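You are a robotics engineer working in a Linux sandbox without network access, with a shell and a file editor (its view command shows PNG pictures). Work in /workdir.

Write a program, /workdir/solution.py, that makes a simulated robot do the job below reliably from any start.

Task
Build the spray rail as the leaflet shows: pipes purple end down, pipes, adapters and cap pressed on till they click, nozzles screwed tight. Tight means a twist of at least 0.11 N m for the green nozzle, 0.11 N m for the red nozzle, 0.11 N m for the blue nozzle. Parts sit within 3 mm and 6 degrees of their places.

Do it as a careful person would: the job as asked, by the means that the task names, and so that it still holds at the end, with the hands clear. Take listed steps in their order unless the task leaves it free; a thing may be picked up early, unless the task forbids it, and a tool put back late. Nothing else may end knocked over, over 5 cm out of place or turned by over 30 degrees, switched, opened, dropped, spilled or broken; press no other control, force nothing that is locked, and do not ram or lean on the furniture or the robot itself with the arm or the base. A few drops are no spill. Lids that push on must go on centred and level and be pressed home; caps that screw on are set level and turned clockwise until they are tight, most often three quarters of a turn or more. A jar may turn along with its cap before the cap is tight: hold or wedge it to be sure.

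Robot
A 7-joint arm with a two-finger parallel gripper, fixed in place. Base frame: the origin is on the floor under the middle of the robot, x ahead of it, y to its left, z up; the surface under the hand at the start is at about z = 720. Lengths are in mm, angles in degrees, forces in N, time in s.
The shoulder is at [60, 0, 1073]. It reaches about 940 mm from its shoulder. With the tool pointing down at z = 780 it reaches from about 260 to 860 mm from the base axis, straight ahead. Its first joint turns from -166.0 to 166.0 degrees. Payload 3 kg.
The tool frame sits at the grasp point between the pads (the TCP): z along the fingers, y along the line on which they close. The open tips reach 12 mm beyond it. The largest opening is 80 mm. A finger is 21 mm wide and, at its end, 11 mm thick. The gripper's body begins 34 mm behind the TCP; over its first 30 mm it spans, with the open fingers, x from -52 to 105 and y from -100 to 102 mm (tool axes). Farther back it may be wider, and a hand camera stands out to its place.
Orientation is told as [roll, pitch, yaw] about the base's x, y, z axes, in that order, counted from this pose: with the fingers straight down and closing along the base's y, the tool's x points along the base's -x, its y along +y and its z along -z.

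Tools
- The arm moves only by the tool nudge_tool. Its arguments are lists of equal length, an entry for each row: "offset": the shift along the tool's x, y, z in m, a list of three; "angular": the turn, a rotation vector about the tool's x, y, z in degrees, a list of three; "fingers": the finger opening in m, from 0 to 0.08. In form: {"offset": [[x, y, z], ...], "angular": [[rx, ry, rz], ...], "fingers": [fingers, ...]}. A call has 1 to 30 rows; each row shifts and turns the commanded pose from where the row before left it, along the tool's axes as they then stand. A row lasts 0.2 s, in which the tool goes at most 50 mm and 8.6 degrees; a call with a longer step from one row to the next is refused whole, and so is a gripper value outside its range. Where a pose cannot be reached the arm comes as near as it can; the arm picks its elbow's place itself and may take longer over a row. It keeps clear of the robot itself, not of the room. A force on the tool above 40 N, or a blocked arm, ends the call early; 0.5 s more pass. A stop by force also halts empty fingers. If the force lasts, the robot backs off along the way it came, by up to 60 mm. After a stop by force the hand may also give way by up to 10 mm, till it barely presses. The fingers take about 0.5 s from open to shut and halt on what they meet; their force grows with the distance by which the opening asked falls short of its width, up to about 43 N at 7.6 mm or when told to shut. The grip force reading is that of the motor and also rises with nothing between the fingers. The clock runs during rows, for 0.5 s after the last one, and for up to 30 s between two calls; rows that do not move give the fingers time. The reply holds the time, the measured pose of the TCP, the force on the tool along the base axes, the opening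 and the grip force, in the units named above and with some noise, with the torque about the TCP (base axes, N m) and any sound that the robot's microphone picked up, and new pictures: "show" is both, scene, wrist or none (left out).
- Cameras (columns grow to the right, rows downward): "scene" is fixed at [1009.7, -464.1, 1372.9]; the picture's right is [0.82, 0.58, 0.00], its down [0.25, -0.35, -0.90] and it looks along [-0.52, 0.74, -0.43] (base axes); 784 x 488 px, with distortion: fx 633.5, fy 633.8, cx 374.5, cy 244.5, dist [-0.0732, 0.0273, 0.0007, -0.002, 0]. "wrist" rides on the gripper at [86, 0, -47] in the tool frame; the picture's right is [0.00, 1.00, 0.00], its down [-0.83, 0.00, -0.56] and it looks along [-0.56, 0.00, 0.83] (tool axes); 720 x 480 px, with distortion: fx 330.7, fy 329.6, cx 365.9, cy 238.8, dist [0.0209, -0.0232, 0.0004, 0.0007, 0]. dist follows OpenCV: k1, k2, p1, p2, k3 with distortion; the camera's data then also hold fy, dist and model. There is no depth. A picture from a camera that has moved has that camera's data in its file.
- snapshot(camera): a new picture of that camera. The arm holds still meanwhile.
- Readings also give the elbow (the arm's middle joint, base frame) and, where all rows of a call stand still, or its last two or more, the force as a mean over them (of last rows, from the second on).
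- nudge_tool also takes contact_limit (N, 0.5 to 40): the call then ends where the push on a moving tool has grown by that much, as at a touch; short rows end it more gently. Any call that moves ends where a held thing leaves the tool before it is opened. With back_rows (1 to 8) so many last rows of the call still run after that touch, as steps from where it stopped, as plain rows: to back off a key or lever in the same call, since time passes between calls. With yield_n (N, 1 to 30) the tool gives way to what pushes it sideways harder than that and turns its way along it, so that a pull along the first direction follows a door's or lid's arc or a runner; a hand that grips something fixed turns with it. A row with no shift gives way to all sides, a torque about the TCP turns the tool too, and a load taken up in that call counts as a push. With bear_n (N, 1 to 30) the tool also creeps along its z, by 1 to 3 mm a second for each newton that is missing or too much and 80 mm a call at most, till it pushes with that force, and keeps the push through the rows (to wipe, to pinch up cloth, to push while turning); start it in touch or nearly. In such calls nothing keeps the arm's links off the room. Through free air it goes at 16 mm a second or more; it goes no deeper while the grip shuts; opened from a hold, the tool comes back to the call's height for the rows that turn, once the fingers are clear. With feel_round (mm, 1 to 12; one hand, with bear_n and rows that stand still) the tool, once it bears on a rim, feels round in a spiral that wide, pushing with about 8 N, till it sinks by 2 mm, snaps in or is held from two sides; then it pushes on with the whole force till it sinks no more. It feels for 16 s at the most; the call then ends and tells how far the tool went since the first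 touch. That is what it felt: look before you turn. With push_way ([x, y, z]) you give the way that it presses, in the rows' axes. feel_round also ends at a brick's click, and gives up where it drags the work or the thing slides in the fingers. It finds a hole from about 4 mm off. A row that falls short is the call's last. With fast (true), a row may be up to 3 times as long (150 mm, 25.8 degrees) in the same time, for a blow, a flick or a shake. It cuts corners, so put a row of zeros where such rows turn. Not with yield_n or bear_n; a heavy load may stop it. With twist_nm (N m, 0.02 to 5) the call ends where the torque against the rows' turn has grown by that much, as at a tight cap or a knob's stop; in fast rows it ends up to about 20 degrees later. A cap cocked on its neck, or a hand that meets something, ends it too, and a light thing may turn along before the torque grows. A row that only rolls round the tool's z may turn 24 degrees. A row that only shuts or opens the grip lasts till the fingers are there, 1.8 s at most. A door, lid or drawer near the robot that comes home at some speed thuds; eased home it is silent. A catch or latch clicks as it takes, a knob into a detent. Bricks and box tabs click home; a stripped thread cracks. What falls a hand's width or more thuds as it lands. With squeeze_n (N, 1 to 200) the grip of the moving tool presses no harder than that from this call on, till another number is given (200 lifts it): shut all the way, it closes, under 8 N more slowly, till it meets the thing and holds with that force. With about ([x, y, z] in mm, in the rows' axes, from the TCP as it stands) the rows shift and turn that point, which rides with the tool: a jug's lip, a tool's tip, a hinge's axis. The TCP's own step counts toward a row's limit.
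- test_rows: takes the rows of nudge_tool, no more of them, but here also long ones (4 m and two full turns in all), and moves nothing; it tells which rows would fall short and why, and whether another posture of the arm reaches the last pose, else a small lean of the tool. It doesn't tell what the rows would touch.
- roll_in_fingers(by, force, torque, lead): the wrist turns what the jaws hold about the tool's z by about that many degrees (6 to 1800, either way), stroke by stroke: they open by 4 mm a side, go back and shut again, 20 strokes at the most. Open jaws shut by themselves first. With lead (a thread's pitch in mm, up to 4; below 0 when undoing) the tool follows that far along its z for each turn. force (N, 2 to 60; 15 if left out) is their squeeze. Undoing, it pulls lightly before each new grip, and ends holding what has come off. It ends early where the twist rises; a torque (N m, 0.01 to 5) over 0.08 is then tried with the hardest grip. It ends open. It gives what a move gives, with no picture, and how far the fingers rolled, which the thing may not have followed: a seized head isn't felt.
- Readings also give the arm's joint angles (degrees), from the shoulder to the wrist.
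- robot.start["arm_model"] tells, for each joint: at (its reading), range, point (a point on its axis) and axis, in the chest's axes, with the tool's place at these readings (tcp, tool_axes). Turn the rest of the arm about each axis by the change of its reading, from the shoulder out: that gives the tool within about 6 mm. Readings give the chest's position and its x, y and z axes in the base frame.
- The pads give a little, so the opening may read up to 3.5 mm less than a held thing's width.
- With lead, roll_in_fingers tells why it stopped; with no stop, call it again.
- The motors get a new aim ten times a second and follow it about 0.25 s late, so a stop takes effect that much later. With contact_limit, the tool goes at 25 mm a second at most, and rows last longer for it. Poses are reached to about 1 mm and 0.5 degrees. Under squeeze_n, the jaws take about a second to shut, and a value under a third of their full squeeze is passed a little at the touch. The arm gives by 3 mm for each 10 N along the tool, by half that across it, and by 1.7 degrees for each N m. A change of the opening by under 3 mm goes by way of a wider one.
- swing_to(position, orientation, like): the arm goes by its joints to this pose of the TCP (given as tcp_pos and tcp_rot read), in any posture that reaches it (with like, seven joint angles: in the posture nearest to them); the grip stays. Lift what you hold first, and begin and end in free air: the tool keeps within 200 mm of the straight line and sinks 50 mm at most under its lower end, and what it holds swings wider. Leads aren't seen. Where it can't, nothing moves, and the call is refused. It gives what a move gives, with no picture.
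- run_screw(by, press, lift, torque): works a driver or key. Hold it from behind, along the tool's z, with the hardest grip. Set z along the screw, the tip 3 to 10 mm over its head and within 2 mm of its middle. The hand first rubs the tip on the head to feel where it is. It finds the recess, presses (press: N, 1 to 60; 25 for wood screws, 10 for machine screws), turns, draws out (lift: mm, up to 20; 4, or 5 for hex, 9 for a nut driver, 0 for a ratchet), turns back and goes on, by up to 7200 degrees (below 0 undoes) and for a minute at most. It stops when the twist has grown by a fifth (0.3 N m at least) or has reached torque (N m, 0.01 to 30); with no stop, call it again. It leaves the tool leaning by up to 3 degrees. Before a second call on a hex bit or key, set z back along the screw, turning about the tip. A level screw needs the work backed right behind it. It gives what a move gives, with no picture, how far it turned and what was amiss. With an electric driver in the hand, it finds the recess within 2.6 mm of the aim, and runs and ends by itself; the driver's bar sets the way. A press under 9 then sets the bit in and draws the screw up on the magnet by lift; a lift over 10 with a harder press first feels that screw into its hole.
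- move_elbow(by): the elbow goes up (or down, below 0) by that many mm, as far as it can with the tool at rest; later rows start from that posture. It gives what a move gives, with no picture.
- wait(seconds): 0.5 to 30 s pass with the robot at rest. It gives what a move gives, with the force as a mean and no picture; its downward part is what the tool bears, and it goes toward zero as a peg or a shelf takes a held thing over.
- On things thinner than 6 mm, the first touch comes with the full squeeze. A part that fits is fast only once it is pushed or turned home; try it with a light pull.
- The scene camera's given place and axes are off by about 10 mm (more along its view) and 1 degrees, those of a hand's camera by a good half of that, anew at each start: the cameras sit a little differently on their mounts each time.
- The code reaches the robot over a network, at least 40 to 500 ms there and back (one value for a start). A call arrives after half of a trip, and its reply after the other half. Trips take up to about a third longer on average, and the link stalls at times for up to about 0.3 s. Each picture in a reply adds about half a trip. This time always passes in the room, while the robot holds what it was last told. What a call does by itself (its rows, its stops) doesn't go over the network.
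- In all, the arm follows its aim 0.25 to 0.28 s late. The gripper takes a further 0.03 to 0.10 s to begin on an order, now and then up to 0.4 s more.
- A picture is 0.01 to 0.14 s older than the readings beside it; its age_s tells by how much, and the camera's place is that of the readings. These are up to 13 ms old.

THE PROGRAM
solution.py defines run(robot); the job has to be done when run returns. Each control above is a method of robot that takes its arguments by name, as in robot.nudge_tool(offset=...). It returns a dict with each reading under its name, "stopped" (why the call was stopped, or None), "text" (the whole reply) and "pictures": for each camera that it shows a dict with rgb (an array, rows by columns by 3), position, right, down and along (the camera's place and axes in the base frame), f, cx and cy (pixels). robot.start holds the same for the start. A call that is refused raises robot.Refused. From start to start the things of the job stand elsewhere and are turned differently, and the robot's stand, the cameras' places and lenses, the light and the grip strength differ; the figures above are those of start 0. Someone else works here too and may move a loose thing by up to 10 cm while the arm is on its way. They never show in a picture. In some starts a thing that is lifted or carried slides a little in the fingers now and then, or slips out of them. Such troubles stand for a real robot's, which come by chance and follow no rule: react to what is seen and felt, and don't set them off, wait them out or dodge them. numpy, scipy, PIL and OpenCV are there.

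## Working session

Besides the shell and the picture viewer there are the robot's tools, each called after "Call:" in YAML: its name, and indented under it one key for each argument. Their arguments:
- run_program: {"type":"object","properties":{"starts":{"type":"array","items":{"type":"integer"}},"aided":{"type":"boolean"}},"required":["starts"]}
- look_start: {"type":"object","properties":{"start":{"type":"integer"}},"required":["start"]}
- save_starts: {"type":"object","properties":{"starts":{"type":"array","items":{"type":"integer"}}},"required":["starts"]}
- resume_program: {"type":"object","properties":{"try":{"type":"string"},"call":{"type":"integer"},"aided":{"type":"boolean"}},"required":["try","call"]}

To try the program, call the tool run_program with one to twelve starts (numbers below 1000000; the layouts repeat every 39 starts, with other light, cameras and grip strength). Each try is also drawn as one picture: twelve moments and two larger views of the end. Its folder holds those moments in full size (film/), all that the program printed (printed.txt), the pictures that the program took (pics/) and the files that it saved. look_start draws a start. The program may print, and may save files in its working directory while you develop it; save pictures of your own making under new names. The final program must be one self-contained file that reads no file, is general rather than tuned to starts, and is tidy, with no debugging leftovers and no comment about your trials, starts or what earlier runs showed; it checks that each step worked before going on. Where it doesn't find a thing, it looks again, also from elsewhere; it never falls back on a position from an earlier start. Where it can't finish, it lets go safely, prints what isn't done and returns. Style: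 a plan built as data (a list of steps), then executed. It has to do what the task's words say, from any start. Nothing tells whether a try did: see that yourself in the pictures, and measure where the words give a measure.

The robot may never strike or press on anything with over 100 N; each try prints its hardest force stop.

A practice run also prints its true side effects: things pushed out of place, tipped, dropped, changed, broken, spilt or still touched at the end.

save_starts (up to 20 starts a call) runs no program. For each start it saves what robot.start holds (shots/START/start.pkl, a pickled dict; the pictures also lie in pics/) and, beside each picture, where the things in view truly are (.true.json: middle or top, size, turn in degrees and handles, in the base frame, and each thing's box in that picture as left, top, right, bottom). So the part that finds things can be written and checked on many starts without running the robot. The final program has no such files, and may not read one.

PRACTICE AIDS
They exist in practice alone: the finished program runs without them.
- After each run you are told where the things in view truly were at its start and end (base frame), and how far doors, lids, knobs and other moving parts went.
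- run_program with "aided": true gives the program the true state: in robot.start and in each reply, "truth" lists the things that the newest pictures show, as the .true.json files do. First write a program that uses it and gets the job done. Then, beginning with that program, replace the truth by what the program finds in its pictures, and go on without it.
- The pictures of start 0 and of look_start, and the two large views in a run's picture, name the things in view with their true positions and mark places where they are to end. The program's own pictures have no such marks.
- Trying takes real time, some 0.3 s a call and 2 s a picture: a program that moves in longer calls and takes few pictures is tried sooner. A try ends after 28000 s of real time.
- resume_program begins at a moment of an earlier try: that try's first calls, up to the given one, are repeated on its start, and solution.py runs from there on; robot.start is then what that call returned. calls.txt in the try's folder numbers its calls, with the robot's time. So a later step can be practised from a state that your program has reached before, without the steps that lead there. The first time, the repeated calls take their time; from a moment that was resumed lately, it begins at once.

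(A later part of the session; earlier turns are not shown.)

```bash
cd /workdir; cat src/h_parts.py src/j_plan.py src/k_arm.py
```

```text
# ---------------------------------------------------------------- finding the parts

@dataclass(eq=False)
class Part:
    """A loose part has a pose once it is found, and a grip instead while it is held."""
    name: str
    shape: Shape
    paint: str
    pose: Pose = None
    grip: Pose = None
    fitted: bool = False
    lightness: float = None

    def obstacles(self):
        if self.shape.kind == "adapter":
            return [cylinder(self.pose, 16.5, 26), cylinder(self.pose, 9, self.shape.height)]
        return [cylinder(self.pose, self.shape.radius + 0.3, self.shape.height)]

    @property
    def middle(self):
        return self.pose.at(self.shape.height / 2)

    @property
    def top(self):
        return self.pose.at(self.shape.height)


PAINTED_HEIGHT = 12.0
SURE, LIKELY = 0.33, 0.2


def peaks_of(score, grid, bench, least):
    """The places where a map of the bench peaks, the highest first."""
    score = score.astype(np.float32)
    peaks = (score == cv2.dilate(score, np.ones((9, 9)))) & (score > least)
    places = grid[peaks][np.argsort(-score[peaks])]
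    free = np.min([thing.distance(places * [1, 1, 0] + 761 * UP) for thing in bench.walls + bench.manifold], 0) > 3
    return places[free]


def spots(views, bench, z, paint):
    """Where the views agree on a patch of this paint at this height."""
    step = 2.5
    grid = bench.rail.grid(*bench.limits, step, z + 2)
    stricter = {"white": -0.3, "charcoal": 0.3, "dark": 0.3}.get(paint, 0)
    share = seen_as(views, grid, lambda colours: paint_match(colours + stricter, paint))
    contrast = cv2.GaussianBlur(share, (0, 0), 4 / step) - 0.6 * cv2.GaussianBlur(share, (0, 0), 20 / step)
    return peaks_of(contrast, grid, bench, 0.08)


def rings(views, bench, z, radius):
    """Where the views agree on a round edge of this radius at this height."""
    step = 2.0
    grid = bench.rail.grid(*bench.limits, step, z)
    y, x = np.mgrid[-11:12, -11:12] * step
    ring = np.exp(-((np.hypot(x, y) - radius) / 1.5) ** 2 + 2j * np.arctan2(y, x))

    def roundness(colours):
        xx, xy, yy = np.moveaxis(edge_tensor(100 * np.exp(colours)), -1, 0)
        return cv2.filter2D(xx - yy, -1, ring.real) + cv2.filter2D(2 * xy, -1, ring.imag)

    return peaks_of(seen_as(views, grid, roundness) / np.abs(ring).sum(), grid, bench, 0.15)


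def rest_freedoms(pose, size):
    """How a part that stands or lies on a level floor can be out of place."""
    return freedoms(size * np.eye(3)[:2], [] if abs(pose.axis[2]) > 0.9 else [min(size, 8) * UP])


def guesses(matcher, bench, part, posture, taken):
    """Rough poses for a part that stands (1), lies (0) or stands on its head (-1)."""
    shape = part.shape
    marks = [(PAINTED_HEIGHT, spots, part.paint)]
    if shape.kind == "adapter" and posture == 1:
        marks.append((shape.height, spots, "dark"))
    if shape.kind == "cap" and posture:
        marks = [(shape.height * (posture == 1), rings, shape.radius - 0.5)]
    axes = [posture * UP] if posture else [unit(level(angle) + shape.taper * UP) for angle in range(0, 360, 15)]
    for height, finder, feature in marks:
        rise = {1: height, 0: shape.radius - shape.taper * (shape.height - 2 - height), -1: shape.height - height}[posture]
        places = finder(matcher.views, bench, TABLE_Z + rise, feature)
        for spot in [spot for spot in places if all(thing.distance(spot) > 1 for thing in taken)][:8]:
            poses = [Pose(at_height(spot, floor + rise) - height * axis, axis)
                     for floor in bench.floors_near(spot) for axis in axes]
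            best = Matcher([sighting.view for sighting in matcher.sightings(shape, poses[0], 3)])
            suits = [max([s.colour_match() for s in best.sightings(shape, pose)], default=0) for pose in poses]
            yield from (pose for pose, suit in zip(poses, suits) if suit > max(0.12, 0.7 * max(suits)))


def share_out(finds, wanted, least):
    """Gives each part its best find, the surest first, with no two in one place."""
    chosen = {}
    for score, shape, pose in sorted(finds, key=lambda find: -find[0]):
        core = pose.at(np.linspace(4, shape.height - 4, 6)[:, None])
        free = all(cylinder(other, part.shape.radius, part.shape.height).distance(core).min() > 3
                   for part, (_, other) in chosen.items())
        takers = [part for part in wanted if part.shape is shape and part not in chosen]
        if free and takers and score > least:
            chosen[takers[0]] = (score, pose)
    return chosen


def search(views, bench, wanted, taken, least):
    """Looks for parts in some views, and gives a pose to those that it finds with at least this likeness."""
    matcher, finds, chosen = Matcher(views, bench.rail_body + taken), [], {}
    for posture in (1, -1, 0):
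        sure = [part for part, (score, _) in chosen.items() if score > SURE and (posture == 0 or part.shape.kind == "pipe")]
        known = taken + [cylinder(chosen[part][1], part.shape.radius, part.shape.height) for part in sure]
        for shape, part in {part.shape: part for part in wanted if part not in sure}.items():
            for guess in guesses(matcher, bench, part, posture, known):
                pose = matcher.fit(shape, guess, rest_freedoms(guess, shape.radius + 5), 2 + (posture == 0))
                finds.append((matcher.likeness(shape, pose) * (1 if posture == 1 else 0.9), shape, pose))
        chosen = share_out(finds, wanted, least)
    for part, (_, pose) in chosen.items():
        ways_up = [matcher.fit(part.shape, way, rest_freedoms(way, 1.5))
                   for way in (pose, Pose(pose.at(part.shape.height), -pose.axis))]
        part.pose = max(ways_up, key=lambda way: matcher.likeness(part.shape, way) * (1 + 0.05 * way.axis[2]))
        colours, _, faces = map(np.concatenate, zip(*[s.colours() for s in matcher.sightings(part.shape, part.pose)]))
        part.lightness = np.percentile(colours[faces < 4].mean(1), 20)
    return {part: score for part, (score, _) in chosen.items()}

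# ---------------------------------------------------------------- choosing grips

BODY_BLOCKS = [(-27, 27, -100, 102, -60, -34), (-32, 32, -100, 102, -110, -60), (-55, -28, -16, 16, -86, -45),
               (74, 109, -13, 13, -86, -49), (30, 80, -10, 10, -100, -70)]
# Balls (x, y, z, radius): the bulges of the gripper's housing, its plug, the flange's side arm and the wrist.
BODY_BALLS = np.array([(0, 56, -78.5, 55), (0, -54, -84, 53.5), (0, -80, -112, 16), (40, 40, -132, 32), (58, 58, -132, 28)]
                      + [(0, 0, z, 56) for z in range(-115, -290, -25)])
# Balls (to the left of the wrist, back towards the elbow, radius) round the forearm.
FOREARM_BALLS = np.array([(-5, 0, 66), (40, 0, 66), (85, 0, 66), (85, 70, 55), (55, 150, 60), (0, 230, 70)])
ELBOW_SWINGS = (-22, 0, 22)
BODY = np.vstack([block_points(block, 9 - block[5] / 8) for block in BODY_BLOCKS] + [BODY_BALLS[:, :3]])
FINGER = np.vstack([block_points(block, 7) for block in FINGER_BLOCKS])
MARGINS = np.r_[np.full(2 * len(FINGER), 1.5), np.full(len(BODY) - len(BODY_BALLS), 3.5), BODY_BALLS[:, 3] + 3.5,
                np.tile(FOREARM_BALLS[:, 2] + 3.5, len(ELBOW_SWINGS))]
# If need be, the hand goes this much nearer to things that cannot be knocked over.
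FIRM_ALLOWANCE = 3.0
WIDTHS = {"pipe": 26.7, "adapter": 33.4, "cap": 33.4, "nozzle": 25.0, "screen": 16.0}


def forearm_points(position, axes):
    """The middles of the forearm's balls, with the elbow up or swung to either side."""
    along, forearm = axes[:, 2], position - SHOULDER
    for _ in range(3):
        left = unit(np.cross(forearm, along))
        wrist = position - 210 * along - 88 * np.cross(along, left)
        reach = wrist - SHOULDER
        length = np.linalg.norm(reach)
        bend = np.radians(forearm_slant(length))
        forearm = np.cos(bend) * reach / length - np.sin(bend) * unit(UP - reach * reach[2] / length ** 2)
    balls = wrist + FOREARM_BALLS[:, :2] @ [left, -forearm] - position
    return position + np.vstack(balls @ turn(np.outer(ELBOW_SWINGS, along)))


def hand_points(position, axes, opening):
    """Points on the fingers, the gripper's body and the forearm; each needs its margin of room."""
    finger = FINGER + [0, opening / 2, 0]
    return np.vstack([position + np.vstack([finger, finger * [1, -1, 1], BODY]) @ axes.T, forearm_points(position, axes)])


def clearances(position, axes, obstacles, opening):
    """For each obstacle near it, how much more room the hand has than it needs."""
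    points = hand_points(position, axes, opening)
    return np.array([(thing.distance(points) - MARGINS).min() for thing in obstacles] + [100])


def room(position, axes, obstacles, opening=80):
    return clearances(position, axes, obstacles, opening).min()


def tool_pose(held, target, spin):
    """The tool pose that puts a held part at a target pose, turned by spin about the part's axis."""
    def frame(axis, side):
        side = unit(side - (side @ axis) * axis)
        return np.c_[np.cross(side, axis), side, axis]

    side = np.cross(UP, target.axis) if abs(target.axis[2]) < 0.999 else np.array([0.0, 1.0, 0.0])
    axes = turn(spin * target.axis) @ frame(target.axis, side) @ frame(held.axis, np.array([0.0, 1.0, 0.0])).T
    return target.foot - axes @ held.foot, axes


def realign(axes, held, target):
    """The tool pose nearest to these axes that puts a held part at a target pose."""
    axes = turn(shortest_turn(axes @ held.axis, target.axis)) @ axes
    return target.foot - axes @ held.foot, axes


@dataclass
class Stance:
    """A pose of the hand at a part, with the opening that it has room for and how awkward it is."""
    cost: float
    position: np.ndarray
    axes: np.ndarray
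    opening: float


def stances(held, target, width, obstacles, lift, most_lean=70):
    """The poses, best first, in which the hand could hold a part at a target pose and lift it from there."""
    poses = [tool_pose(held, target, spin) for spin in range(0, 360, 10)]
    poses = [(position, axes, min(reach_margin(position, axes), reach_margin(position + lift * UP, axes)))
             for position, axes in poses if lean_of(axes) <= most_lean and abs(axes[2, 1]) < 0.45]
    poses = [pose for pose in poses if pose[2] >= 0]
    obstacles, found = [thing for thing in obstacles if thing.distance(target.foot + 130 * UP) < 330], []
    for slack in (16, 9):
        if not poses:
            break
        points = np.array([hand_points(position, axes, width + slack) for position, axes, _ in poses])
        spares = np.array([(thing.distance(points) - MARGINS).min(1) for thing in obstacles]).T
        least = (spares + [FIRM_ALLOWANCE * thing.firm for thing in obstacles]).min(1)
        for (position, axes, reach), spare, tightest in zip(poses, spares, least):
            if tightest >= 0:
                sight = np.linspace(position + 40 * UP + axes @ CAMERA_MOUNT, target.at(8), 12)[:-1]
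                blind = any(thing.distance(sight).min() < 4 for thing in obstacles)
                wrist_turn = abs(heading_and_lean(position, axes)[0] - bearing(position - SHOULDER) - 45)
                crowding = (np.maximum(12 - spare, 0) ** 2).sum() / 10 + 8 * (slack < 16) + 30 * (spare.min() < 0)
                strain = 0.15 * max(40 - reach, 0) + 2 * max(8 - reach, 0)
                cost = crowding + strain + 30 * abs(axes[2, 1]) + 4 * blind + 0.01 * wrist_turn
                found.append(Stance(cost, position, axes, width + slack))
        poses = [pose for pose, tightest in zip(poses, least) if -4 < tightest < 0]
    return sorted(found, key=lambda stance: stance.cost)


def slant_cost(lean):
    return 0.3 * lean + lean ** 2 / 100


def grips(part):
    """Ways to hold a part as it rests now, the easiest first: their awkwardness, and the part's pose in tool axes."""
    shape, tilt, found = part.shape, part.pose.tilt, []
    lying, inverted = 45 < tilt < 135, tilt >= 135
    for slant in np.r_[-180:180:10, -35:36:10]:
        lean = abs(tilt - abs(slant))
        if lean > 62:
            continue
        axis = np.array([np.sin(np.radians(slant)), 0, -np.cos(np.radians(slant))])
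        across = np.array([-axis[2], 0, axis[0]])
        heights = {"pipe": [shape.height - 11, shape.height - 4], "adapter": [20, 25], "cap": [20, 26],
                   "nozzle": [17.5, 22], "screen": [30, 33] if abs(slant) < 35 else [25, 29]}[shape.kind]
        if abs(slant) > 75:
            heights = [9] if inverted or abs(slant) > 115 else [shape.height / 2 if shape.kind == "pipe" else 12]
        offsets = np.sign(slant) * np.array([0, 3.5, 7, 10]) if lying else (0, -4, 4)
        for order, height in enumerate(heights):
            for offset in offsets:
                cost = slant_cost(lean) + 10 * order + abs(offset) * (0.5 if lying else 2.5)
                found.append((cost, Pose(offset * across - height * axis, axis)))
    return sorted(found, key=lambda grip: grip[0])


def awkwardness(part, obstacles):
    """The cost of the easiest way to pick a part up."""
    least = np.inf
    for cost, grip in grips(part):
        if cost < least:
            picks = stances(grip, part.pose, WIDTHS[part.shape.kind], obstacles, 130)
            least = min([least] + [cost + pick.cost for pick in picks])
    return least


def eased(grip, angle):
    """A grip as if the part stood this much nearer to the line of the fingers."""
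    return Pose(grip.foot, turn(angle * unit(shortest_turn(grip.axis, -UP))) @ grip.axis)


def turning_range(position, obstacles, opening):
    """The highest and lowest heading of the widest sweep that the upright hand can make at a place."""
    headings = bearing(position - SHOULDER) + np.arange(-65, 156, 5)
    free = [reach_margin(position, attitude(heading)) > 0 and room(position, attitude(heading), obstacles, opening) > 2
            for heading in headings]
    first, last = best_run(np.where(free, 1, -100))
    if last - first < 7:
        raise Trouble("there is no room to turn the hand")
    return headings[last - 1], headings[first]


# ---------------------------------------------------------------- the arm

STILL = np.zeros((2, 3))
SIDEWAYS_GIVE = 0.15


def poses_between(start, end, step):
    """Tool poses from one to another: round the shoulder rather than past it, easing in and out of long moves."""
    def polar(point, axes):
        (heading, lean), around = heading_and_lean(point, axes), bearing(point - SHOULDER)
        return np.r_[around, np.linalg.norm((point - SHOULDER)[:2]), point[2], heading, lean @ turn(around * UP)]

    first, last = polar(*start), polar(*end)
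    change = last - first
    length = np.linalg.norm([np.radians(change[0]) * max(first[1], last[1]), change[1], change[2]])
    turning = abs(change[3]) + np.linalg.norm(change[4:]) + abs(change[0]) * np.radians(np.linalg.norm([first[4:], last[4:]]))
    count = int(np.ceil(max(length / step, turning / 8, 1)))
    speeds = np.ones(count) if count < 3 or step < 10 else np.r_[0.5, np.ones(count - 1), 0.5]
    poses = []
    for share in np.cumsum(speeds) / speeds.sum():
        around, out, z, heading, *lean = first + share * change
        poses.append((at_height(SHOULDER + out * level(around), z), turn(turn(around * UP) @ lean) @ attitude(heading)))
    return poses


def rows_through(poses):
    """The shifts and turns, in tool axes, that lead from each pose to the next."""
    return [(axes.T @ (there - here), turn_vector(axes.T @ next_axes))
            for (here, axes), (there, next_axes) in zip(poses, poses[1:])]


class Arm:
    """Moves the tool to poses in the base frame and keeps the newest readings."""

    def __init__(self, robot):
        self.robot = robot
        self.opening = 80.0
        self.sounds = []
        self.came_apart = False
        self.read(robot.start)

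    def read(self, reply):
        self.position = np.array(reply["tcp_pos"], float)
        self.axes = Rotation.from_euler("xyz", reply["tcp_rot"], degrees=True).as_matrix() @ TOOL_DOWN
        self.force = np.array(reply["wrist_force"], float)
        self.twist = reply["moment"][2]
        self.gap = reply["finger_gap"]
        self.joints = reply["joint angles"]
        self.stopped = reply.get("stopped") or ("a link touched something" if "leant on" in reply["text"] else None)
        self.fell_short = "out of reach" in reply["text"]
        for sound in (line for line in reply["text"].splitlines() if line.startswith("heard")):
            self.sounds.append(sound)
            if "pop" in sound or "snap" in sound:
                self.came_apart = sound.rfind("pop") > sound.rfind("snap")

    def call(self, control, **arguments):
        try:
            self.read(control(**arguments))
        except self.robot.Refused as refusal:
            raise Trouble(f"the robot refused a move ({refusal})") from None

    @property
    def pose(self):
        return self.position, self.axes

    @property
    def heading(self):
        return heading_and_lean(*self.pose)[0]

    def heard(self, *words):
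        return any(word in sound for sound in self.sounds for word in words)

    def arguments(self, rows):
        shifts, turns = np.array(rows, float).transpose(1, 0, 2)
        return dict(offset=(shifts / 1000).tolist(), angular=turns.tolist(), fingers=[self.opening / 1000] * len(rows))

    def run_rows(self, rows, **options):
        """Rows are (shift, turn) in tool axes. Tells whether they ran to their end."""
        for first in range(0, len(rows), 30):
            self.call(self.robot.nudge_tool, **self.arguments(rows[first:first + 30]), **options)
            if self.stopped or self.fell_short:
                return False
        return True

    def set_fingers(self, opening, **options):
        self.opening = float(np.clip(opening, 0, 80))
        self.run_rows([STILL], **options)

    def relief(self):
        """The shift that takes away the present sideways push on the tool."""
        return SIDEWAYS_GIVE * self.force * [1, 1, 0] @ self.axes

    def bear(self, force, rows, **options):
        """Pushes straight down with a force."""
        first = STILL if "feel_round" in options else (self.relief(), STILL[1])
        return self.run_rows([first] + [STILL] * (rows - 1), bear_n=force, push_way=(-UP @ self.axes).tolist(), **options)

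    def ramp_push(self, force):
        """Changes the downward push in steps, so that the arm's give does not load the work sideways."""
        for level_now in np.linspace(self.force[2], force, int(abs(force - self.force[2]) / 7) + 2)[1:]:
            self.bear(float(np.clip(level_now, 1, 30)), 4, yield_n=2)

    def ease_off(self):
        """Takes the push off again, so that the hand stays put when it opens."""
        self.ramp_push(1.5)

    def roll(self, angle, step, **options):
        """Turns the tool clockwise about its own axis, by at most step degrees a row. A pushing tool gives way sideways."""
        count, shift = int(np.ceil(abs(angle) / step)), STILL[0]
        if "bear_n" in options:
            shift, options["yield_n"] = self.relief(), 2
        return self.run_rows([(shift * (row == 0), [0, 0, angle / count]) for row in range(count)], **options)

    def raise_elbow(self):
        if abs(self.joints[2]) > 27:
            self.call(self.robot.move_elbow, by=200)

    def untangle(self):
        """If the wrist or the shoulder has flipped over, rises and swings into the usual posture."""
        if abs(self.joints[2]) < 80 and abs(self.joints[4]) < 115 and self.joints[5] > -12:
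            return
        outward = float(bearing(self.position - SHOULDER))
        easy = at_height(SHOULDER + 400 * level(outward), 1120)
        if self.move(at_height(self.position, max(self.position[2], 1000)), step=20):
            self.move(easy, step=20)
        self.call(self.robot.swing_to, position=easy.tolist(), orientation=[0, 0, outward], like=[outward, -25, 0, 140, 0, 70, 0])

    def move(self, position, axes=None, step=40.0, **options):
        poses = poses_between(self.pose, (position, self.axes if axes is None else axes), step)
        return self.run_rows(rows_through([self.pose] + poses), **options)

    def move_freely(self, position, axes=None, step=40.0, **options):
        """A move through free air, which has to arrive."""
        for _ in range(3):
            if self.move(position, axes, step, **options) or (options and np.linalg.norm(self.position - position) < 2):
                return
            if self.stopped:
                raise Trouble(f"the arm was stopped on its way ({self.stopped})")
        if np.linalg.norm(self.position - position) > 8:
            raise Trouble("the arm could not reach a place")

    def settle(self, position, axes, tolerance=0.6, **options):
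        """Moves to a pose and corrects what the joints' friction leaves."""
        for _ in range(5):
            self.move_freely(position, axes, 4 if options else 15, **options)
            miss = position - self.position
            exact = np.linalg.norm(miss * [1, 1, 0.6]) < tolerance and np.linalg.norm(turn_vector(self.axes.T @ axes)) < 0.7
            if exact or self.stopped:
                break

    def can_reach(self, *stations):
        """Asks the robot whether it could go through these poses."""
        poses = [self.pose]
        for station in stations:
            leg = poses_between(poses[-1], station, 40)
            poses += leg[::-int(np.ceil(len(leg) / 9))][::-1]
        return "every row is in reach" in self.robot.test_rows(**self.arguments(rows_through(poses)))["text"]

    def picture(self):
        self.call(self.robot.wait, seconds=0.5)
        return View(self.robot.snapshot(camera="wrist")["pictures"]["wrist"], self.pose, self.gap)
```

```bash
cd /workdir; cat src/l_scene.py src/m_hand.py
```

```text
# ---------------------------------------------------------------- keeping track of the bench

# Camera places for a survey: u, v, height over the table, heading from the rail's v, tilt from straight down.
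SURVEY = [(-230, -290, 330, 0, 20), (-270, -30, 350, -70, 15), (-20, -120, 340, -50, 0), (0, -340, 300, 0, 45),
          (230, -290, 330, 10, 20), (280, -50, 350, 80, 15), (150, 80, 350, 160, 15), (-150, 80, 350, 160, 15),
          (-60, -120, 350, 90, 30), (0, -130, 280, 0, 30)]
LOOKING_Z = 970.0


def raised(position, axes, z):
    """A pose lifted to a height, or as near to it as the arm reaches."""
    while z > position[2] and reach_margin(at_height(position, z), axes) < 0:
        z -= 5
    return at_height(position, max(z, position[2])), axes


def drawn_in(position, axes, z):
    """A pose brought towards the shoulder, away from the walls, and lifted to a height."""
    outward = (position - SHOULDER) * [1, 1, 0]
    return raised(position - np.clip(np.linalg.norm(outward) - 450, 0, 150) * unit(outward), axes, z)


class Scene:
    """What is known of the bench and of each part, the looking that keeps it true, and the ways across it."""

    def __init__(self, arm, parts):
        self.arm, self.parts = arm, parts
        self.calibration = None
        self.bench = None
        self.poor_views = []

    @property
    def load(self):
        return next((part for part in self.parts if part.grip), None)

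    def missing(self):
        return [part for part in self.parts if not part.pose and not part.grip]

    def loose(self):
        return [part for part in self.parts if part.pose and not part.fitted]

    def part_obstacles(self, *without):
        return [thing for part in self.parts if part.pose and part not in without for thing in part.obstacles()]

    def obstacles(self, *without):
        return self.bench.obstacles + self.part_obstacles(*without)

    def matcher(self, views, *without):
        return Matcher(views, self.bench.rail_body + self.part_obstacles(*without))

    def is_open_way(self, stations, floor, spare):
        """Whether the hand and its load pass everything with some room to spare and stay above a height."""
        obstacles, load = self.obstacles() + [slab(self.bench.rail, 2000, 2000, floor)], self.load
        poses = stations[:1] + [pose for leg in zip(stations, stations[1:]) for pose in poses_between(*leg, 25)]
        for position, axes in poses:
            if room(position, axes, obstacles, self.arm.opening or 35) < spare:
                return False
            if load:
                core = load.grip.from_tool(position, axes).at(np.linspace(0, load.shape.height, 6)[:, None])
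                if min(thing.distance(core).min() for thing in obstacles) < load.shape.radius + 8:
                    return False
        return True

    def ways_over(self, position, axes):
        """Ways to above a pose, the best first: higher than any loose part, wherever that is; then closer or roundabout."""
        tallest = max([60] + [part.shape.height for part in self.parts if not part.fitted and not part.grip])
        for z in range(800, 1200, 15):
            yield [raised(*self.arm.pose, z), raised(position, axes, z)], RAIL_BOARD_Z + tallest - 8, 12
        for spare in (12, 5, 0, -FIRM_ALLOWANCE - 1):
            for z in range(1050, 800, -25):
                start, end = raised(*self.arm.pose, z), raised(position, axes, z)
                yield [start, end], TABLE_Z, spare
                yield [start, drawn_in(*start, z), drawn_in(*end, z), end], TABLE_Z, spare

    def go_over(self, position, axes):
        """Rises as far as needed and crosses to above a pose."""
        self.arm.untangle()
        stations = next((way[0] for way in self.ways_over(position, axes) if self.is_open_way(*way)), None)
        if not stations:
            raise Trouble("there is no open way across the bench")
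        if stations[0][0][2] > self.arm.position[2] + 1:
            self.arm.move_freely(*stations[0], step=30)
        for station in stations[1:]:
            self.arm.move_freely(*station)
        self.arm.raise_elbow()

    def go_to(self, position, axes):
        self.go_over(position, axes)
        if self.arm.position[2] > position[2] + 8:
            self.arm.move_freely(position, axes, step=25)

    def look(self):
        view = self.arm.picture()
        return view.correct(*self.calibration) if self.calibration else view

    def look_from(self, camera, heading, tilt):
        """A wrist picture from as near to a viewpoint high over the work as the arm reaches."""
        outward = bearing(camera - SHOULDER)
        heading = outward + np.clip((heading - outward + 135) % 360 - 135, -90, 180)
        easy = at_height(SHOULDER + 480 * level(outward), camera[2])
        for share in np.linspace(0, 1, 21):
            position, axes = camera_pose(camera + share * (easy - camera), heading, tilt)
            position[2] = max(position[2], LOOKING_Z)
            if reach_margin(position, axes) > 5 and (not self.bench or room(position, axes, self.obstacles()) > 15):
                break
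        (self.go_to if self.bench else self.arm.move_freely)(position, axes)
        return self.look()

    def survey_views(self, rail, shift=0.0):
        return [self.look_from(rail.point(u + shift, v, TABLE_Z + height), rail.angle + 90 + heading, tilt)
                for u, v, height, heading, tilt in SURVEY]

    def find_rail_roughly(self):
        """Looks where the fixed camera shows the rail, and failing that all round."""
        _, rail = find_rail([View(self.arm.robot.start["pictures"]["scene"])])
        viewpoints = [(rail.point(0, -60, TABLE_Z + 350), rail.angle + 90)] if rail else []
        viewpoints += [(at_height(480 * level(angle), TABLE_Z + 350), angle) for angle in (60, 30, 0, -30, -60)]
        finds = []
        for camera, heading in viewpoints:
            finds.append(find_rail([self.look_from(camera, heading, 15)]))
            if finds[-1][0] > 0.75:
                break
        _, rail = max(finds, key=lambda find: find[0])
        if not rail:
            raise Trouble("the rail is nowhere in view")
        return rail

    def measure_bench(self, rough):
        """Calibrates the hand's camera and measures the bench, in pictures from round the rail. Gives the pictures."""
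        self.calibration = None
        views = self.survey_views(rough)
        matches = Matches(views)
        self.calibration = (matches.mount_error(), np.median([view.cast for view in views], 0))
        views = [view.correct(*self.calibration) for view in views]
        _, rail = find_rail(views)
        if rail and np.linalg.norm(rail.middle - rough.middle) > 60:
            views += self.survey_views(rail)
        self.bench = Bench(views, rail or rough, matches.points(self.calibration[0]))
        return views

    def survey(self):
        """Measures the bench and finds the parts, looking again from other places if need be."""
        rough = self.find_rail_roughly()
        try:
            views = self.measure_bench(rough)
        except Trouble as trouble:
            print(f"Looking again: {trouble}")
            views = self.measure_bench(Frame(rough.point(50, -30), rough.angle + 8))
        self.search(views)
        if self.missing():
            self.search(self.survey_views(self.bench.rail, 70))

    def search(self, views, least=LIKELY):
        search(views, self.bench, self.missing(), self.part_obstacles(), least)
        twins = [part for part in self.loose() if part.paint == "charcoal"]
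        if len(twins) == 2 and twins[0].lightness > twins[1].lightness:
            twins[0].pose, twins[1].pose = twins[1].pose, twins[0].pose
            twins[0].lightness, twins[1].lightness = twins[1].lightness, twins[0].lightness

    def find(self, part, near):
        """Looks for a part from three sides of where it was last, and then all over the bench."""
        part.pose = part.grip = None
        self.arm.opening = 80
        outward = bearing(near - SHOULDER)
        views = [self.look_from(at_height(near, TABLE_Z + 330) - 110 * level(heading), heading, 12)
                 for heading in outward + np.array([-80, 40, 160])]
        self.search(views, SURE)
        for shift in (0, 70):
            if not part.pose:
                self.search(views + self.survey_views(self.bench.rail, shift))

    def check(self):
        """Takes a picture and follows the loose parts that it shows well. Tells whether all were still there."""
        view, gone = self.look(), []
        poorly_shown = [part for part, camera in self.poor_views if np.linalg.norm(camera - view.position) < 25]
        for part in self.loose():
            matcher = self.matcher([view], part)
            if any(seen.share > 0.7 and seen.scale > 0.8 for seen in matcher.sightings(part.shape, part.pose)):
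                pose = matcher.fit(part.shape, part.pose, rest_freedoms(part.pose, 3))
                score = matcher.likeness(part.shape, pose)
                if score < 0.14 and part not in poorly_shown:
                    gone.append((part, part.middle))
                elif score > LIKELY and np.linalg.norm(view.position - pose.foot) < 260:
                    part.pose = pose
        for part, _ in gone:
            part.pose = None
        for part, place in gone:
            if not part.pose:
                self.find(part, place)
            if part.pose and np.linalg.norm(part.middle - place) < 3:
                self.poor_views.append((part, view.position))
        return not gone

    def free_spots(self, near, part):
        """Places on the table for a part, with room all round and in easy reach, the best first."""
        (left, right), (front, _) = self.bench.limits
        places = self.bench.rail.grid((left + 100, right - 100), (front + 70, 60), 20, TABLE_Z).reshape(-1, 3)
        things = [thing for thing in self.obstacles(part) if thing.top > TABLE_Z + 1]
        space = np.min([thing.distance(places + z * UP) for thing in things for z in (5, 40)], 0)
        stretch = np.abs(np.linalg.norm((places - SHOULDER)[:, :2], axis=1) - 500)
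        cost = np.maximum(130 - space, 0) - 0.1 * np.minimum(space, 250) + np.maximum(stretch - 90, 0) + 0.05 * np.linalg.norm(places - near, axis=1)
        spots = []
        for index in np.argsort(cost):
            if space[index] > 45 and all(np.linalg.norm(places[index] - spot) > 90 for spot in spots):
                spots.append(places[index])
        return spots[:4]


# ---------------------------------------------------------------- fetching parts

HOVER = 40.0
LYING_Z = TABLE_Z + 18


def lying_at(spot, shape):
    """The poses in which a part could be laid down at a spot of the table."""
    return [Pose(at_height(spot, LYING_Z) - shape.height / 2 * level(angle), level(angle)) for angle in range(0, 360, 45)]


@dataclass
class Carry:
    """How to take a part somewhere: the grip, the hand's stances at both ends, and the pose that is aimed at."""
    cost: float
    grip: Pose
    pick: Stance
    place: Stance
    target: Pose
    easing: float


class Hand:
    """Takes hold of parts, carries them and lets them go."""

    def __init__(self, arm, scene):
        self.arm, self.scene = arm, scene
        self.blocked = []

    def was_blocked(self, stance):
        return any(np.linalg.norm(stance.position - position) < 15 and np.linalg.norm(turn_vector(axes.T @ stance.axes)) < 15
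                   for position, axes in self.blocked)

    def reachable(self, options):
        """The first of the best few stances that the arm can get into and out of."""
        options = [stance for stance in options if not self.was_blocked(stance)]
        return next((stance for stance in options[:5] if self.arm.can_reach(
            raised(stance.position, stance.axes, stance.position[2] + 130), (stance.position, stance.axes))), None)

    def plan(self, part, targets, most_lean, most_easing=0.0):
        """The least awkward way to take a part to one of some poses, if there is any."""
        self.arm.untangle()
        obstacles, width = self.scene.obstacles(part), WIDTHS[part.shape.kind]
        best, least = None, np.inf
        for grip_cost, grip in grips(part):
            endings = [(target, easing, abs(angle_between(grip.axis, -UP) - easing - target.tilt))
                       for target in targets for easing in np.unique([0, most_easing / 2, most_easing])]
            endings = [(grip_cost + slant_cost(lean) + 2 * easing, target, easing)
                       for target, easing, lean in endings if lean <= most_lean + 0.1]
            endings = sorted([ending for ending in endings if ending[0] < least], key=lambda ending: ending[0])
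            picks = stances(grip, part.pose, width, obstacles, 130) if endings else []
            for cost, target, easing in endings:
                if not picks or cost + picks[0].cost >= least:
                    break
                places = stances(eased(grip, easing), target, width, obstacles, 60)
                if places and cost + picks[0].cost + places[0].cost < least:
                    pick, place = self.reachable(picks), self.reachable(places)
                    if pick and place and cost + pick.cost + place.cost < least:
                        best = Carry(cost + pick.cost + place.cost, grip, pick, place, target, easing)
                        least = best.cost - 1
        return best

    def holds(self, part):
        width = WIDTHS[part.shape.kind]
        return self.arm.opening == 0 and 0.5 * width < self.arm.gap < width + 2.5

    def take(self, part, grip, stance):
        """Goes to a part, looks at it twice on the way down and shuts the fingers on it."""
        arm, scene = self.arm, self.scene
        scene.go_over(stance.position + 110 * UP, stance.axes)
        arm.opening = stance.opening
        for height in (55, 0):
            if not scene.check():
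                raise Trouble("something has been moved")
            position, axes = realign(stance.axes, grip, part.pose)
            if height:
                arm.move_freely(position + height * UP, axes, step=15)
        self.close_in(part, position, axes)

    def close_in(self, part, position, axes):
        """Goes down over a part by feel. A pose in which the hand meets something is not planned again."""
        self.blocked.append((position, axes))
        self.arm.settle(position + 22 * UP, axes, 2.0, contact_limit=4)
        self.arm.settle(position, axes, 1.0, contact_limit=4)
        self.blocked.pop()
        self.shut_on(part)

    def shut_on(self, part):
        self.arm.set_fingers(0, squeeze_n=15 if part.shape.kind == "screen" else 200)
        if not self.holds(part):
            raise Trouble(f"the fingers shut to {self.arm.gap:.0f} mm")
        grip = part.pose.in_tool(*self.arm.pose)
        part.grip, part.pose = Pose(grip.foot * [1, 0, 1], unit(grip.axis * [1, 0, 1])), None

    def lift(self):
        """Draws the held part straight up, off any peg."""
        if not self.arm.move(self.arm.position + 26 * UP, step=5, contact_limit=12):
            raise Trouble("it did not come up freely")

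    def hover(self, part, pose, axes, easing=0.0):
        """Holds the part above a pose and sees whether it has slid in the fingers. Gives the picture."""
        self.scene.go_to(*realign(axes, eased(part.grip, easing), Pose(pose.at(0) + HOVER * UP, pose.axis)))
        view = self.scene.look()
        if not self.holds(part):
            raise Trouble("it is no longer in the fingers")
        matcher, (position, axes), shape = Matcher([view], (), 0.05), self.arm.pose, part.shape
        expected, fits = part.grip.from_tool(position, axes), []
        along, across, pivot = expected.axis, np.cross(axes[:, 1], expected.axis), axes[:, 1]
        lever = expected.at(shape.height / 2) - position
        for trust, shifts, turns in ((1.0, [1.2 * across], []), (0.9, [12 * along], []), (0.75, [12 * along], [12 * pivot]),
                                     (0.62, [10 * across, 16 * along], [30 * pivot])):
            pose = matcher.fit(shape, expected, freedoms(shifts, turns, lever), 4)
            fits.append((trust * matcher.likeness(shape, pose), pose))
        score, pose = max(fits, key=lambda fit: fit[0])
        if score < 0.08:
            raise Trouble("it does not sit properly in the fingers")
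        part.grip = pose.in_tool(position, axes)
        return view

    def open(self, part, opening):
        part.pose, part.grip = part.grip.from_tool(*self.arm.pose), None
        self.arm.set_fingers(opening)

    def let_go(self, part, opening):
        """Opens the fingers where they are and rises clear of the part."""
        self.open(part, opening)
        self.arm.move_freely(self.arm.position + 55 * UP, step=12)

    def set_down(self, part, target, stance, easing):
        """Puts the held part on the table and sees where it has come to rest."""
        rest_z = TABLE_Z + part.shape.radius * (target.tilt > 45)
        self.hover(part, target, stance.axes, easing)
        position, axes = realign(stance.axes, eased(part.grip, easing), target)
        self.arm.move_freely(position + 20 * UP, axes, step=10)
        self.arm.move(position + (rest_z - target.foot[2] - 2) * UP, axes, step=2, contact_limit=3.5)
        self.let_go(part, stance.opening)
        part.pose = Pose(at_height(part.pose.foot, rest_z), target.axis)
        self.scene.check()

    def plan_standing(self, part):
        """A way to stand a part on a free place. One that lies may be let go a little short of upright."""
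        shape = part.shape
        most_easing = 0.4 * np.degrees(np.arctan2(2 * shape.corners[1, 0], shape.height)) * (part.pose.tilt > 45)
        return self.plan(part, [Pose(spot, UP) for spot in self.scene.free_spots(part.middle, part)], 62, most_easing)

    def can_stand_from(self, part, rest):
        pose, part.pose = part.pose, Pose(at_height(rest.foot, TABLE_Z + part.shape.radius), rest.axis)
        carry, part.pose = self.plan_standing(part), pose
        return carry is not None

    def plan_laying(self, part):
        """A way to lay a part on a free place so that it can be stood up from there."""
        rests = [rest for spot in self.scene.free_spots(part.middle, part) for rest in lying_at(spot, part.shape)]
        for _ in range(12):
            carry = self.plan(part, rests, 62)
            if not carry or self.can_stand_from(part, carry.target):
                return carry
            rests = [rest for rest in rests if rest is not carry.target]
        return None

    def restage(self, part):
        """Moves a part to a free place, upright if a grip allows that, else lying. Tells whether it could."""
        carry = self.plan_standing(part) if part.pose.tilt < 135 else None
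        if not carry and part.pose.tilt > 45:
            carry = self.plan_laying(part)
        if carry:
            self.take(part, carry.grip, carry.pick)
            self.lift()
            self.set_down(part, carry.target, carry.place, carry.easing)
        return carry is not None

    def put_aside(self, part):
        """Stands the held part on a free place, or lays it there if the grip does not allow that."""
        self.arm.untangle()
        spots = self.scene.free_spots(self.arm.position, part)
        for target in [Pose(spot, UP) for spot in spots] + [rest for spot in spots for rest in lying_at(spot, part.shape)]:
            stance = self.reachable(stances(part.grip, target, WIDTHS[part.shape.kind], self.scene.obstacles(), 60, 80))
            if stance:
                return self.set_down(part, target, stance, 0)
        raise Trouble("there is no place to put it down")

    def make_room(self, part, pose):
        """Moves away one of the loose parts that keep the hand from holding a part at a pose."""
        others = [other for other in self.scene.loose() if other is not part]
        fixed, least, in_way = self.scene.obstacles(part, *others), np.inf, []
        for grip_cost, grip in grips(replace(part, pose=pose)):
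            for stance in stances(grip, pose, WIDTHS[part.shape.kind], fixed, 130) if grip_cost + 40 < least else ():
                near = [other for other in others if room(stance.position, stance.axes, other.obstacles(), stance.opening) < 0]
                if near and grip_cost + stance.cost + 40 * len(near) < least:
                    least, in_way = grip_cost + stance.cost + 40 * len(near), near
        if not any(self.restage(other) for other in in_way):
            self.scene.find(part, part.pose.foot)
            raise Trouble("the hand has no room for it")

    def fetch(self, part, seat, most_lean):
        """Takes a part in a grip that suits its seat, moving it or what is in the way first if need be."""
        stands_free = False
        for _ in range(6):
            carry = self.plan(part, [seat], most_lean)
            if carry:
                self.take(part, carry.grip, carry.pick)
                self.lift()
                return carry.place
            if stands_free:
                self.make_room(part, seat)
            elif self.restage(part):
                stands_free = part.pose is not None and part.pose.tilt < 45
            else:
                self.make_room(part, part.pose)
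            if not part.pose:
                raise Trouble("it is no longer in view")
        raise Trouble("it cannot be taken in a grip that suits its place")
```

```bash
cd /workdir; cat dev.py; cat sl; cat sub.py; cat tight.py
```

```text
import builtins, pickle, sys, time, traceback
def log(*a): builtins.print(*a, file=open('log.txt','a'))
def print(*a): builtins.print(*a); log('##', *a)
def _who(n=3):
    f=sys._getframe(2); names=[]
    while f and len(names)<n:
        if f.f_code.co_name not in ('run_rows','_rd','call','move','f','<genexpr>','<listcomp>'): names.append(f.f_code.co_name)
        f=f.f_back
    return '<'.join(names)
_read = Arm.read
def _rd(self, r):
    _read(self, r)
    extra = [l[:130].replace('the force on the tool changed by as much as was asked; the commanded pose now lies on the row\'s line, as far along as the tool go','CONTACT') for l in r['text'].split('\n') if not l.startswith(('t:','tcp_','wrist_f','moment','finger_','joint','elbow','chest','mean'))]
    log('c%d t%.1f' % (getattr(self.robot,'calls',0), r['t']), _who(), r['tcp_pos'], r['tcp_rot'], 'F', r['wrist_force'], 'Mz', r['moment'][2], 'gap', r['finger_gap'], 'J', [round(j) for j in r.get('joint angles',r.get('joint_angles',[]))], extra if extra else '')
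    return r
Arm.read = _rd
SPY=[None]
class Spy:
    def __init__(s, robot): s.r=robot; s.n=0; s.calls=0; s.last=robot.start; s.truth=robot.start.get('truth'); SPY[0]=s
    def __getattr__(s, k):
        v=getattr(s.r,k)
        if k in ('nudge_tool','wait','test_rows','move_elbow','swing_to'):
            def f(**kw):
                s.calls+=1; r=v(**kw)
                if k!='test_rows': s.last=r
                elif 'every row is in reach' not in r['text']: log('   test_rows:', r['text'][:160].replace('\n',' '))
                return r
            return f
        return v
    def snapshot(s, camera):
        r=s.r.snapshot(camera=camera); s.n+=1; s.calls+=1; s.truth=r.get('truth')
        p=dict(r['pictures'][camera]); p['rgb']=cv2.imencode('.png',p['rgb'])[1]
        sc=SCENE[0]
        state={q.name:(q.pose and (q.pose.foot,q.pose.axis),q.grip and (q.grip.foot,q.grip.axis),q.fitted) for q in sc.parts} if sc else None
        pickle.dump(dict(pic=p,truth=r.get('truth'),state=state,who=_who(4),cal=sc and sc.calibration,**{k:s.last[k] for k in ('tcp_pos','tcp_rot','finger_gap','t')}),open(f'v{s.n:03d}.pkl','wb')); log('   snap',s.n)
        return r
SCENE=[None]
def r1(x): return np.round(x,1).tolist()
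def true_of(name, near):
    key='screen' if 'screen' in name else name
    c=[t for t in (SPY[0].truth or []) if key in t['name'] and 'board' not in t['name']]
    if not c: return ''
    t=min(c,key=lambda t:np.linalg.norm(np.array(t['centre'])-near)); return 'TRUE %s tilt %s err %s'%(t['centre'],t['tilt'],r1(near-t['centre']))
def wrap(cls,name,after):
    old=getattr(cls,name)
    def f(self,*a,**k):
        t=time.process_time(); r=old(self,*a,**k); after(self,r,time.process_time()-t,*a,**k); return r
    setattr(cls,name,f)
def _init(self,r,t,*a): SCENE[0]=self
wrap(Scene,'__init__',_init)
SCORES={}
_search=search
def search(*a):
    r=_search(*a); SCORES.clear(); SCORES.update(r); return r
def _searched(self,r,t,views,*a):
    log('   SEARCH cpu %.0f'%t,'missing',[p.name for p in self.missing()])
    for p in SCORES: log('     >' if len(SCORES)<5 or SCORES[p]<0.3 or p.pose.tilt>1 else '      ',p.name,'%.2f'%SCORES[p],r1(p.pose.at(p.shape.height/2)),'tilt %.0f'%p.pose.tilt,'light %.2f'%(p.lightness or 0))
wrap(Scene,'search',_searched)
def _surveyed(self,r,t):
    b=self.bench; log('   BENCH',r1(b.rail.middle),r1(b.rail.angle),r1(b.limits),r1(b.sockets[:,:2]),np.round(self.calibration[0],2))
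    pickle.dump({**b.__dict__,'rail':(b.rail.middle,b.rail.angle),**{k:[(o.middle,o.axes,o.half,o.radius,o.firm) for o in v] for k,v in b.__dict__.items() if isinstance(v,list)}},open('bench.pk','wb'))
    pickle.dump(dict(cal=self.calibration,parts={p.name:(p.pose and (p.pose.foot,p.pose.axis),p.fitted,p.lightness) for p in self.parts},opening=80),open('state_0.pk','wb'))
wrap(Scene,'survey',_surveyed)
def _like(self,r,t,shape,pose):
    w=_who(2)
    if any(k in w for k in ('check','hover','sight_mate','sight_part')) and 'search' not in w: LIKES.append('%s %.2f'%(shape.kind[:3],r))
LIKES=[]
wrap(Matcher,'likeness',_like)
def likes():
    s=' '.join(LIKES); LIKES.clear(); return s
wrap(Scene,'check',lambda self,r,t: log('   CHECK',r,likes()))
def _plan(self,c,t,part,*a,**k):
    log('   PLAN',part.name,'cpu %.1f'%t, c and 'cost %.1f grip %s slant %.0f easing %.0f pick h%.0f lean %.0f open %.0f place h%.0f lean %.0f open %.0f'%(c.cost,r1(c.grip.foot),angle_between(c.grip.axis,-UP),c.easing,heading_and_lean(c.pick.position,c.pick.axes)[0],lean_of(c.pick.axes),c.pick.opening,heading_and_lean(c.place.position,c.place.axes)[0],lean_of(c.place.axes),c.place.opening))
wrap(Hand,'plan',_plan)
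def _shut(self,r,t,part):
    if 'grip_nozzle' not in _who(3): log('   GRIP',part.name,r1(part.grip.foot),r1(100*part.grip.axis),true_of(part.name,part.grip.from_tool(*self.arm.pose).at(part.shape.height/2)))
wrap(Hand,'shut_on',_shut)
def _hov(self,r,t,part,*a):
    log('   HELD',part.name,r1(part.grip.foot),r1(100*part.grip.axis),likes(),true_of(part.name,part.grip.from_tool(*self.arm.pose).at(part.shape.height/2)))
wrap(Hand,'hover',_hov)
wrap(Fitter,'sight_mate',lambda self,r,t,j,v,p: log('   MATE',r1(j.seat.foot),'moved',r1((j.seat.foot-j.mate.pose.foot)[:2]),likes()))
wrap(Fitter,'sight_part',lambda self,r,t,j: log('   ABOVE',j.part.name,r and round(r,1),likes(),true_of(j.part.name,j.seat.at(j.part.shape.height/2))))
_persist=Fitter.persist
def persist(fitter,work,joint,arg,n):
    sc=fitter.scene; pz=lambda p: p and (p.foot,p.axis)
    if joint.part.fitted: return True
    if isinstance(arg,str):
        pickle.dump(dict(cal=sc.calibration,parts={p.name:(pz(p.pose),p.fitted,p.lightness) for p in sc.parts},opening=sc.arm.opening),open('state_%d.pk'%SPY[0].calls,'wb'))
        log('== STEP',joint.part.name,'call',SPY[0].calls,'real',time.strftime('%H:%M:%S'))
    return _persist(fitter,work,joint,arg,n)
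Fitter.persist=persist
def restore(d,call):
    def survey(self):
        S=pickle.load(open(f'/workdir/runs/{d}/state_{call}.pk','rb')); B=pickle.load(open(f'/workdir/runs/{d}/bench.pk','rb'))
        self.calibration=S['cal']; self.arm.opening=S['opening']; SPY[0].calls=call
        b=self.bench=Bench.__new__(Bench)
        for k,v in B.items(): setattr(b,k,[Obstacle(*o) for o in v] if isinstance(v,list) else v)
        b.rail=Frame(*B['rail']); pickle.dump(B,open('bench.pk','wb'))
        for p in self.parts:
            pose,p.fitted,p.lightness=S['parts'][p.name]; p.pose=pose and Pose(*pose)
    Scene.survey=survey
    Fitter.is_shut_in_later=lambda *a: False
_run=run
def run(robot):
    try: _run(Spy(robot))
    except Exception: log(traceback.format_exc()); raise
#!/bin/bash
# short log
grep -v "^c" /workdir/runs/$1/log.txt | grep -v "snap \|CHECK True\|^       " | cut -c1-${2:-210}
def sub(p,*pairs):
    s=open(p).read()
    for a,b in pairs:
        assert a in s,(p,a)
        s=s.replace(a,b)
    open(p,'w').write(s)
def between(p,a,b,new):
    s=open(p).read(); i=s.index(a); j=s.index(b,i); open(p,'w').write(s[:i]+new+s[j:])
import re,sys,glob,numpy as np
for f in sorted(sum([glob.glob(f'runs/{a}*/log.txt') for a in sys.argv[1:]],[])):
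    rows=[];ease=[]
    for l in open(f):
        m=re.match(r'c(\d+) t\S+ (\S+) (\[.*?\]) (\[.*?\]) F (\[.*?\]) Mz (\S+) gap (\S+)',l)
        if m:
            r=(m[2],eval(m[3]),eval(m[4]),eval(m[5]),float(m[6]),float(m[7]))
            if m[2].startswith('roll<tighten'): rows.append(r)
            elif rows and 'ease_off' in m[2]: ease.append(r)
        if 'ABOVE' in l and 'nozzle' in l and rows:
            print(f[5:-8].ljust(12),l.split()[1].ljust(5),'n',len(rows),'dz %.1f'%(rows[-1][1][2]-rows[0][1][2]),'Mz',' '.join('%2d'%(100*r[4]) for r in rows[-10:]).ljust(30),'side %.1f'%np.hypot(*ease[-1][3][:2]),'gap %.1f-%.1f'%(min(r[5] for r in rows),max(r[5] for r in rows)),l[l.index('tilt'):].strip())
            rows=[];ease=[]
```

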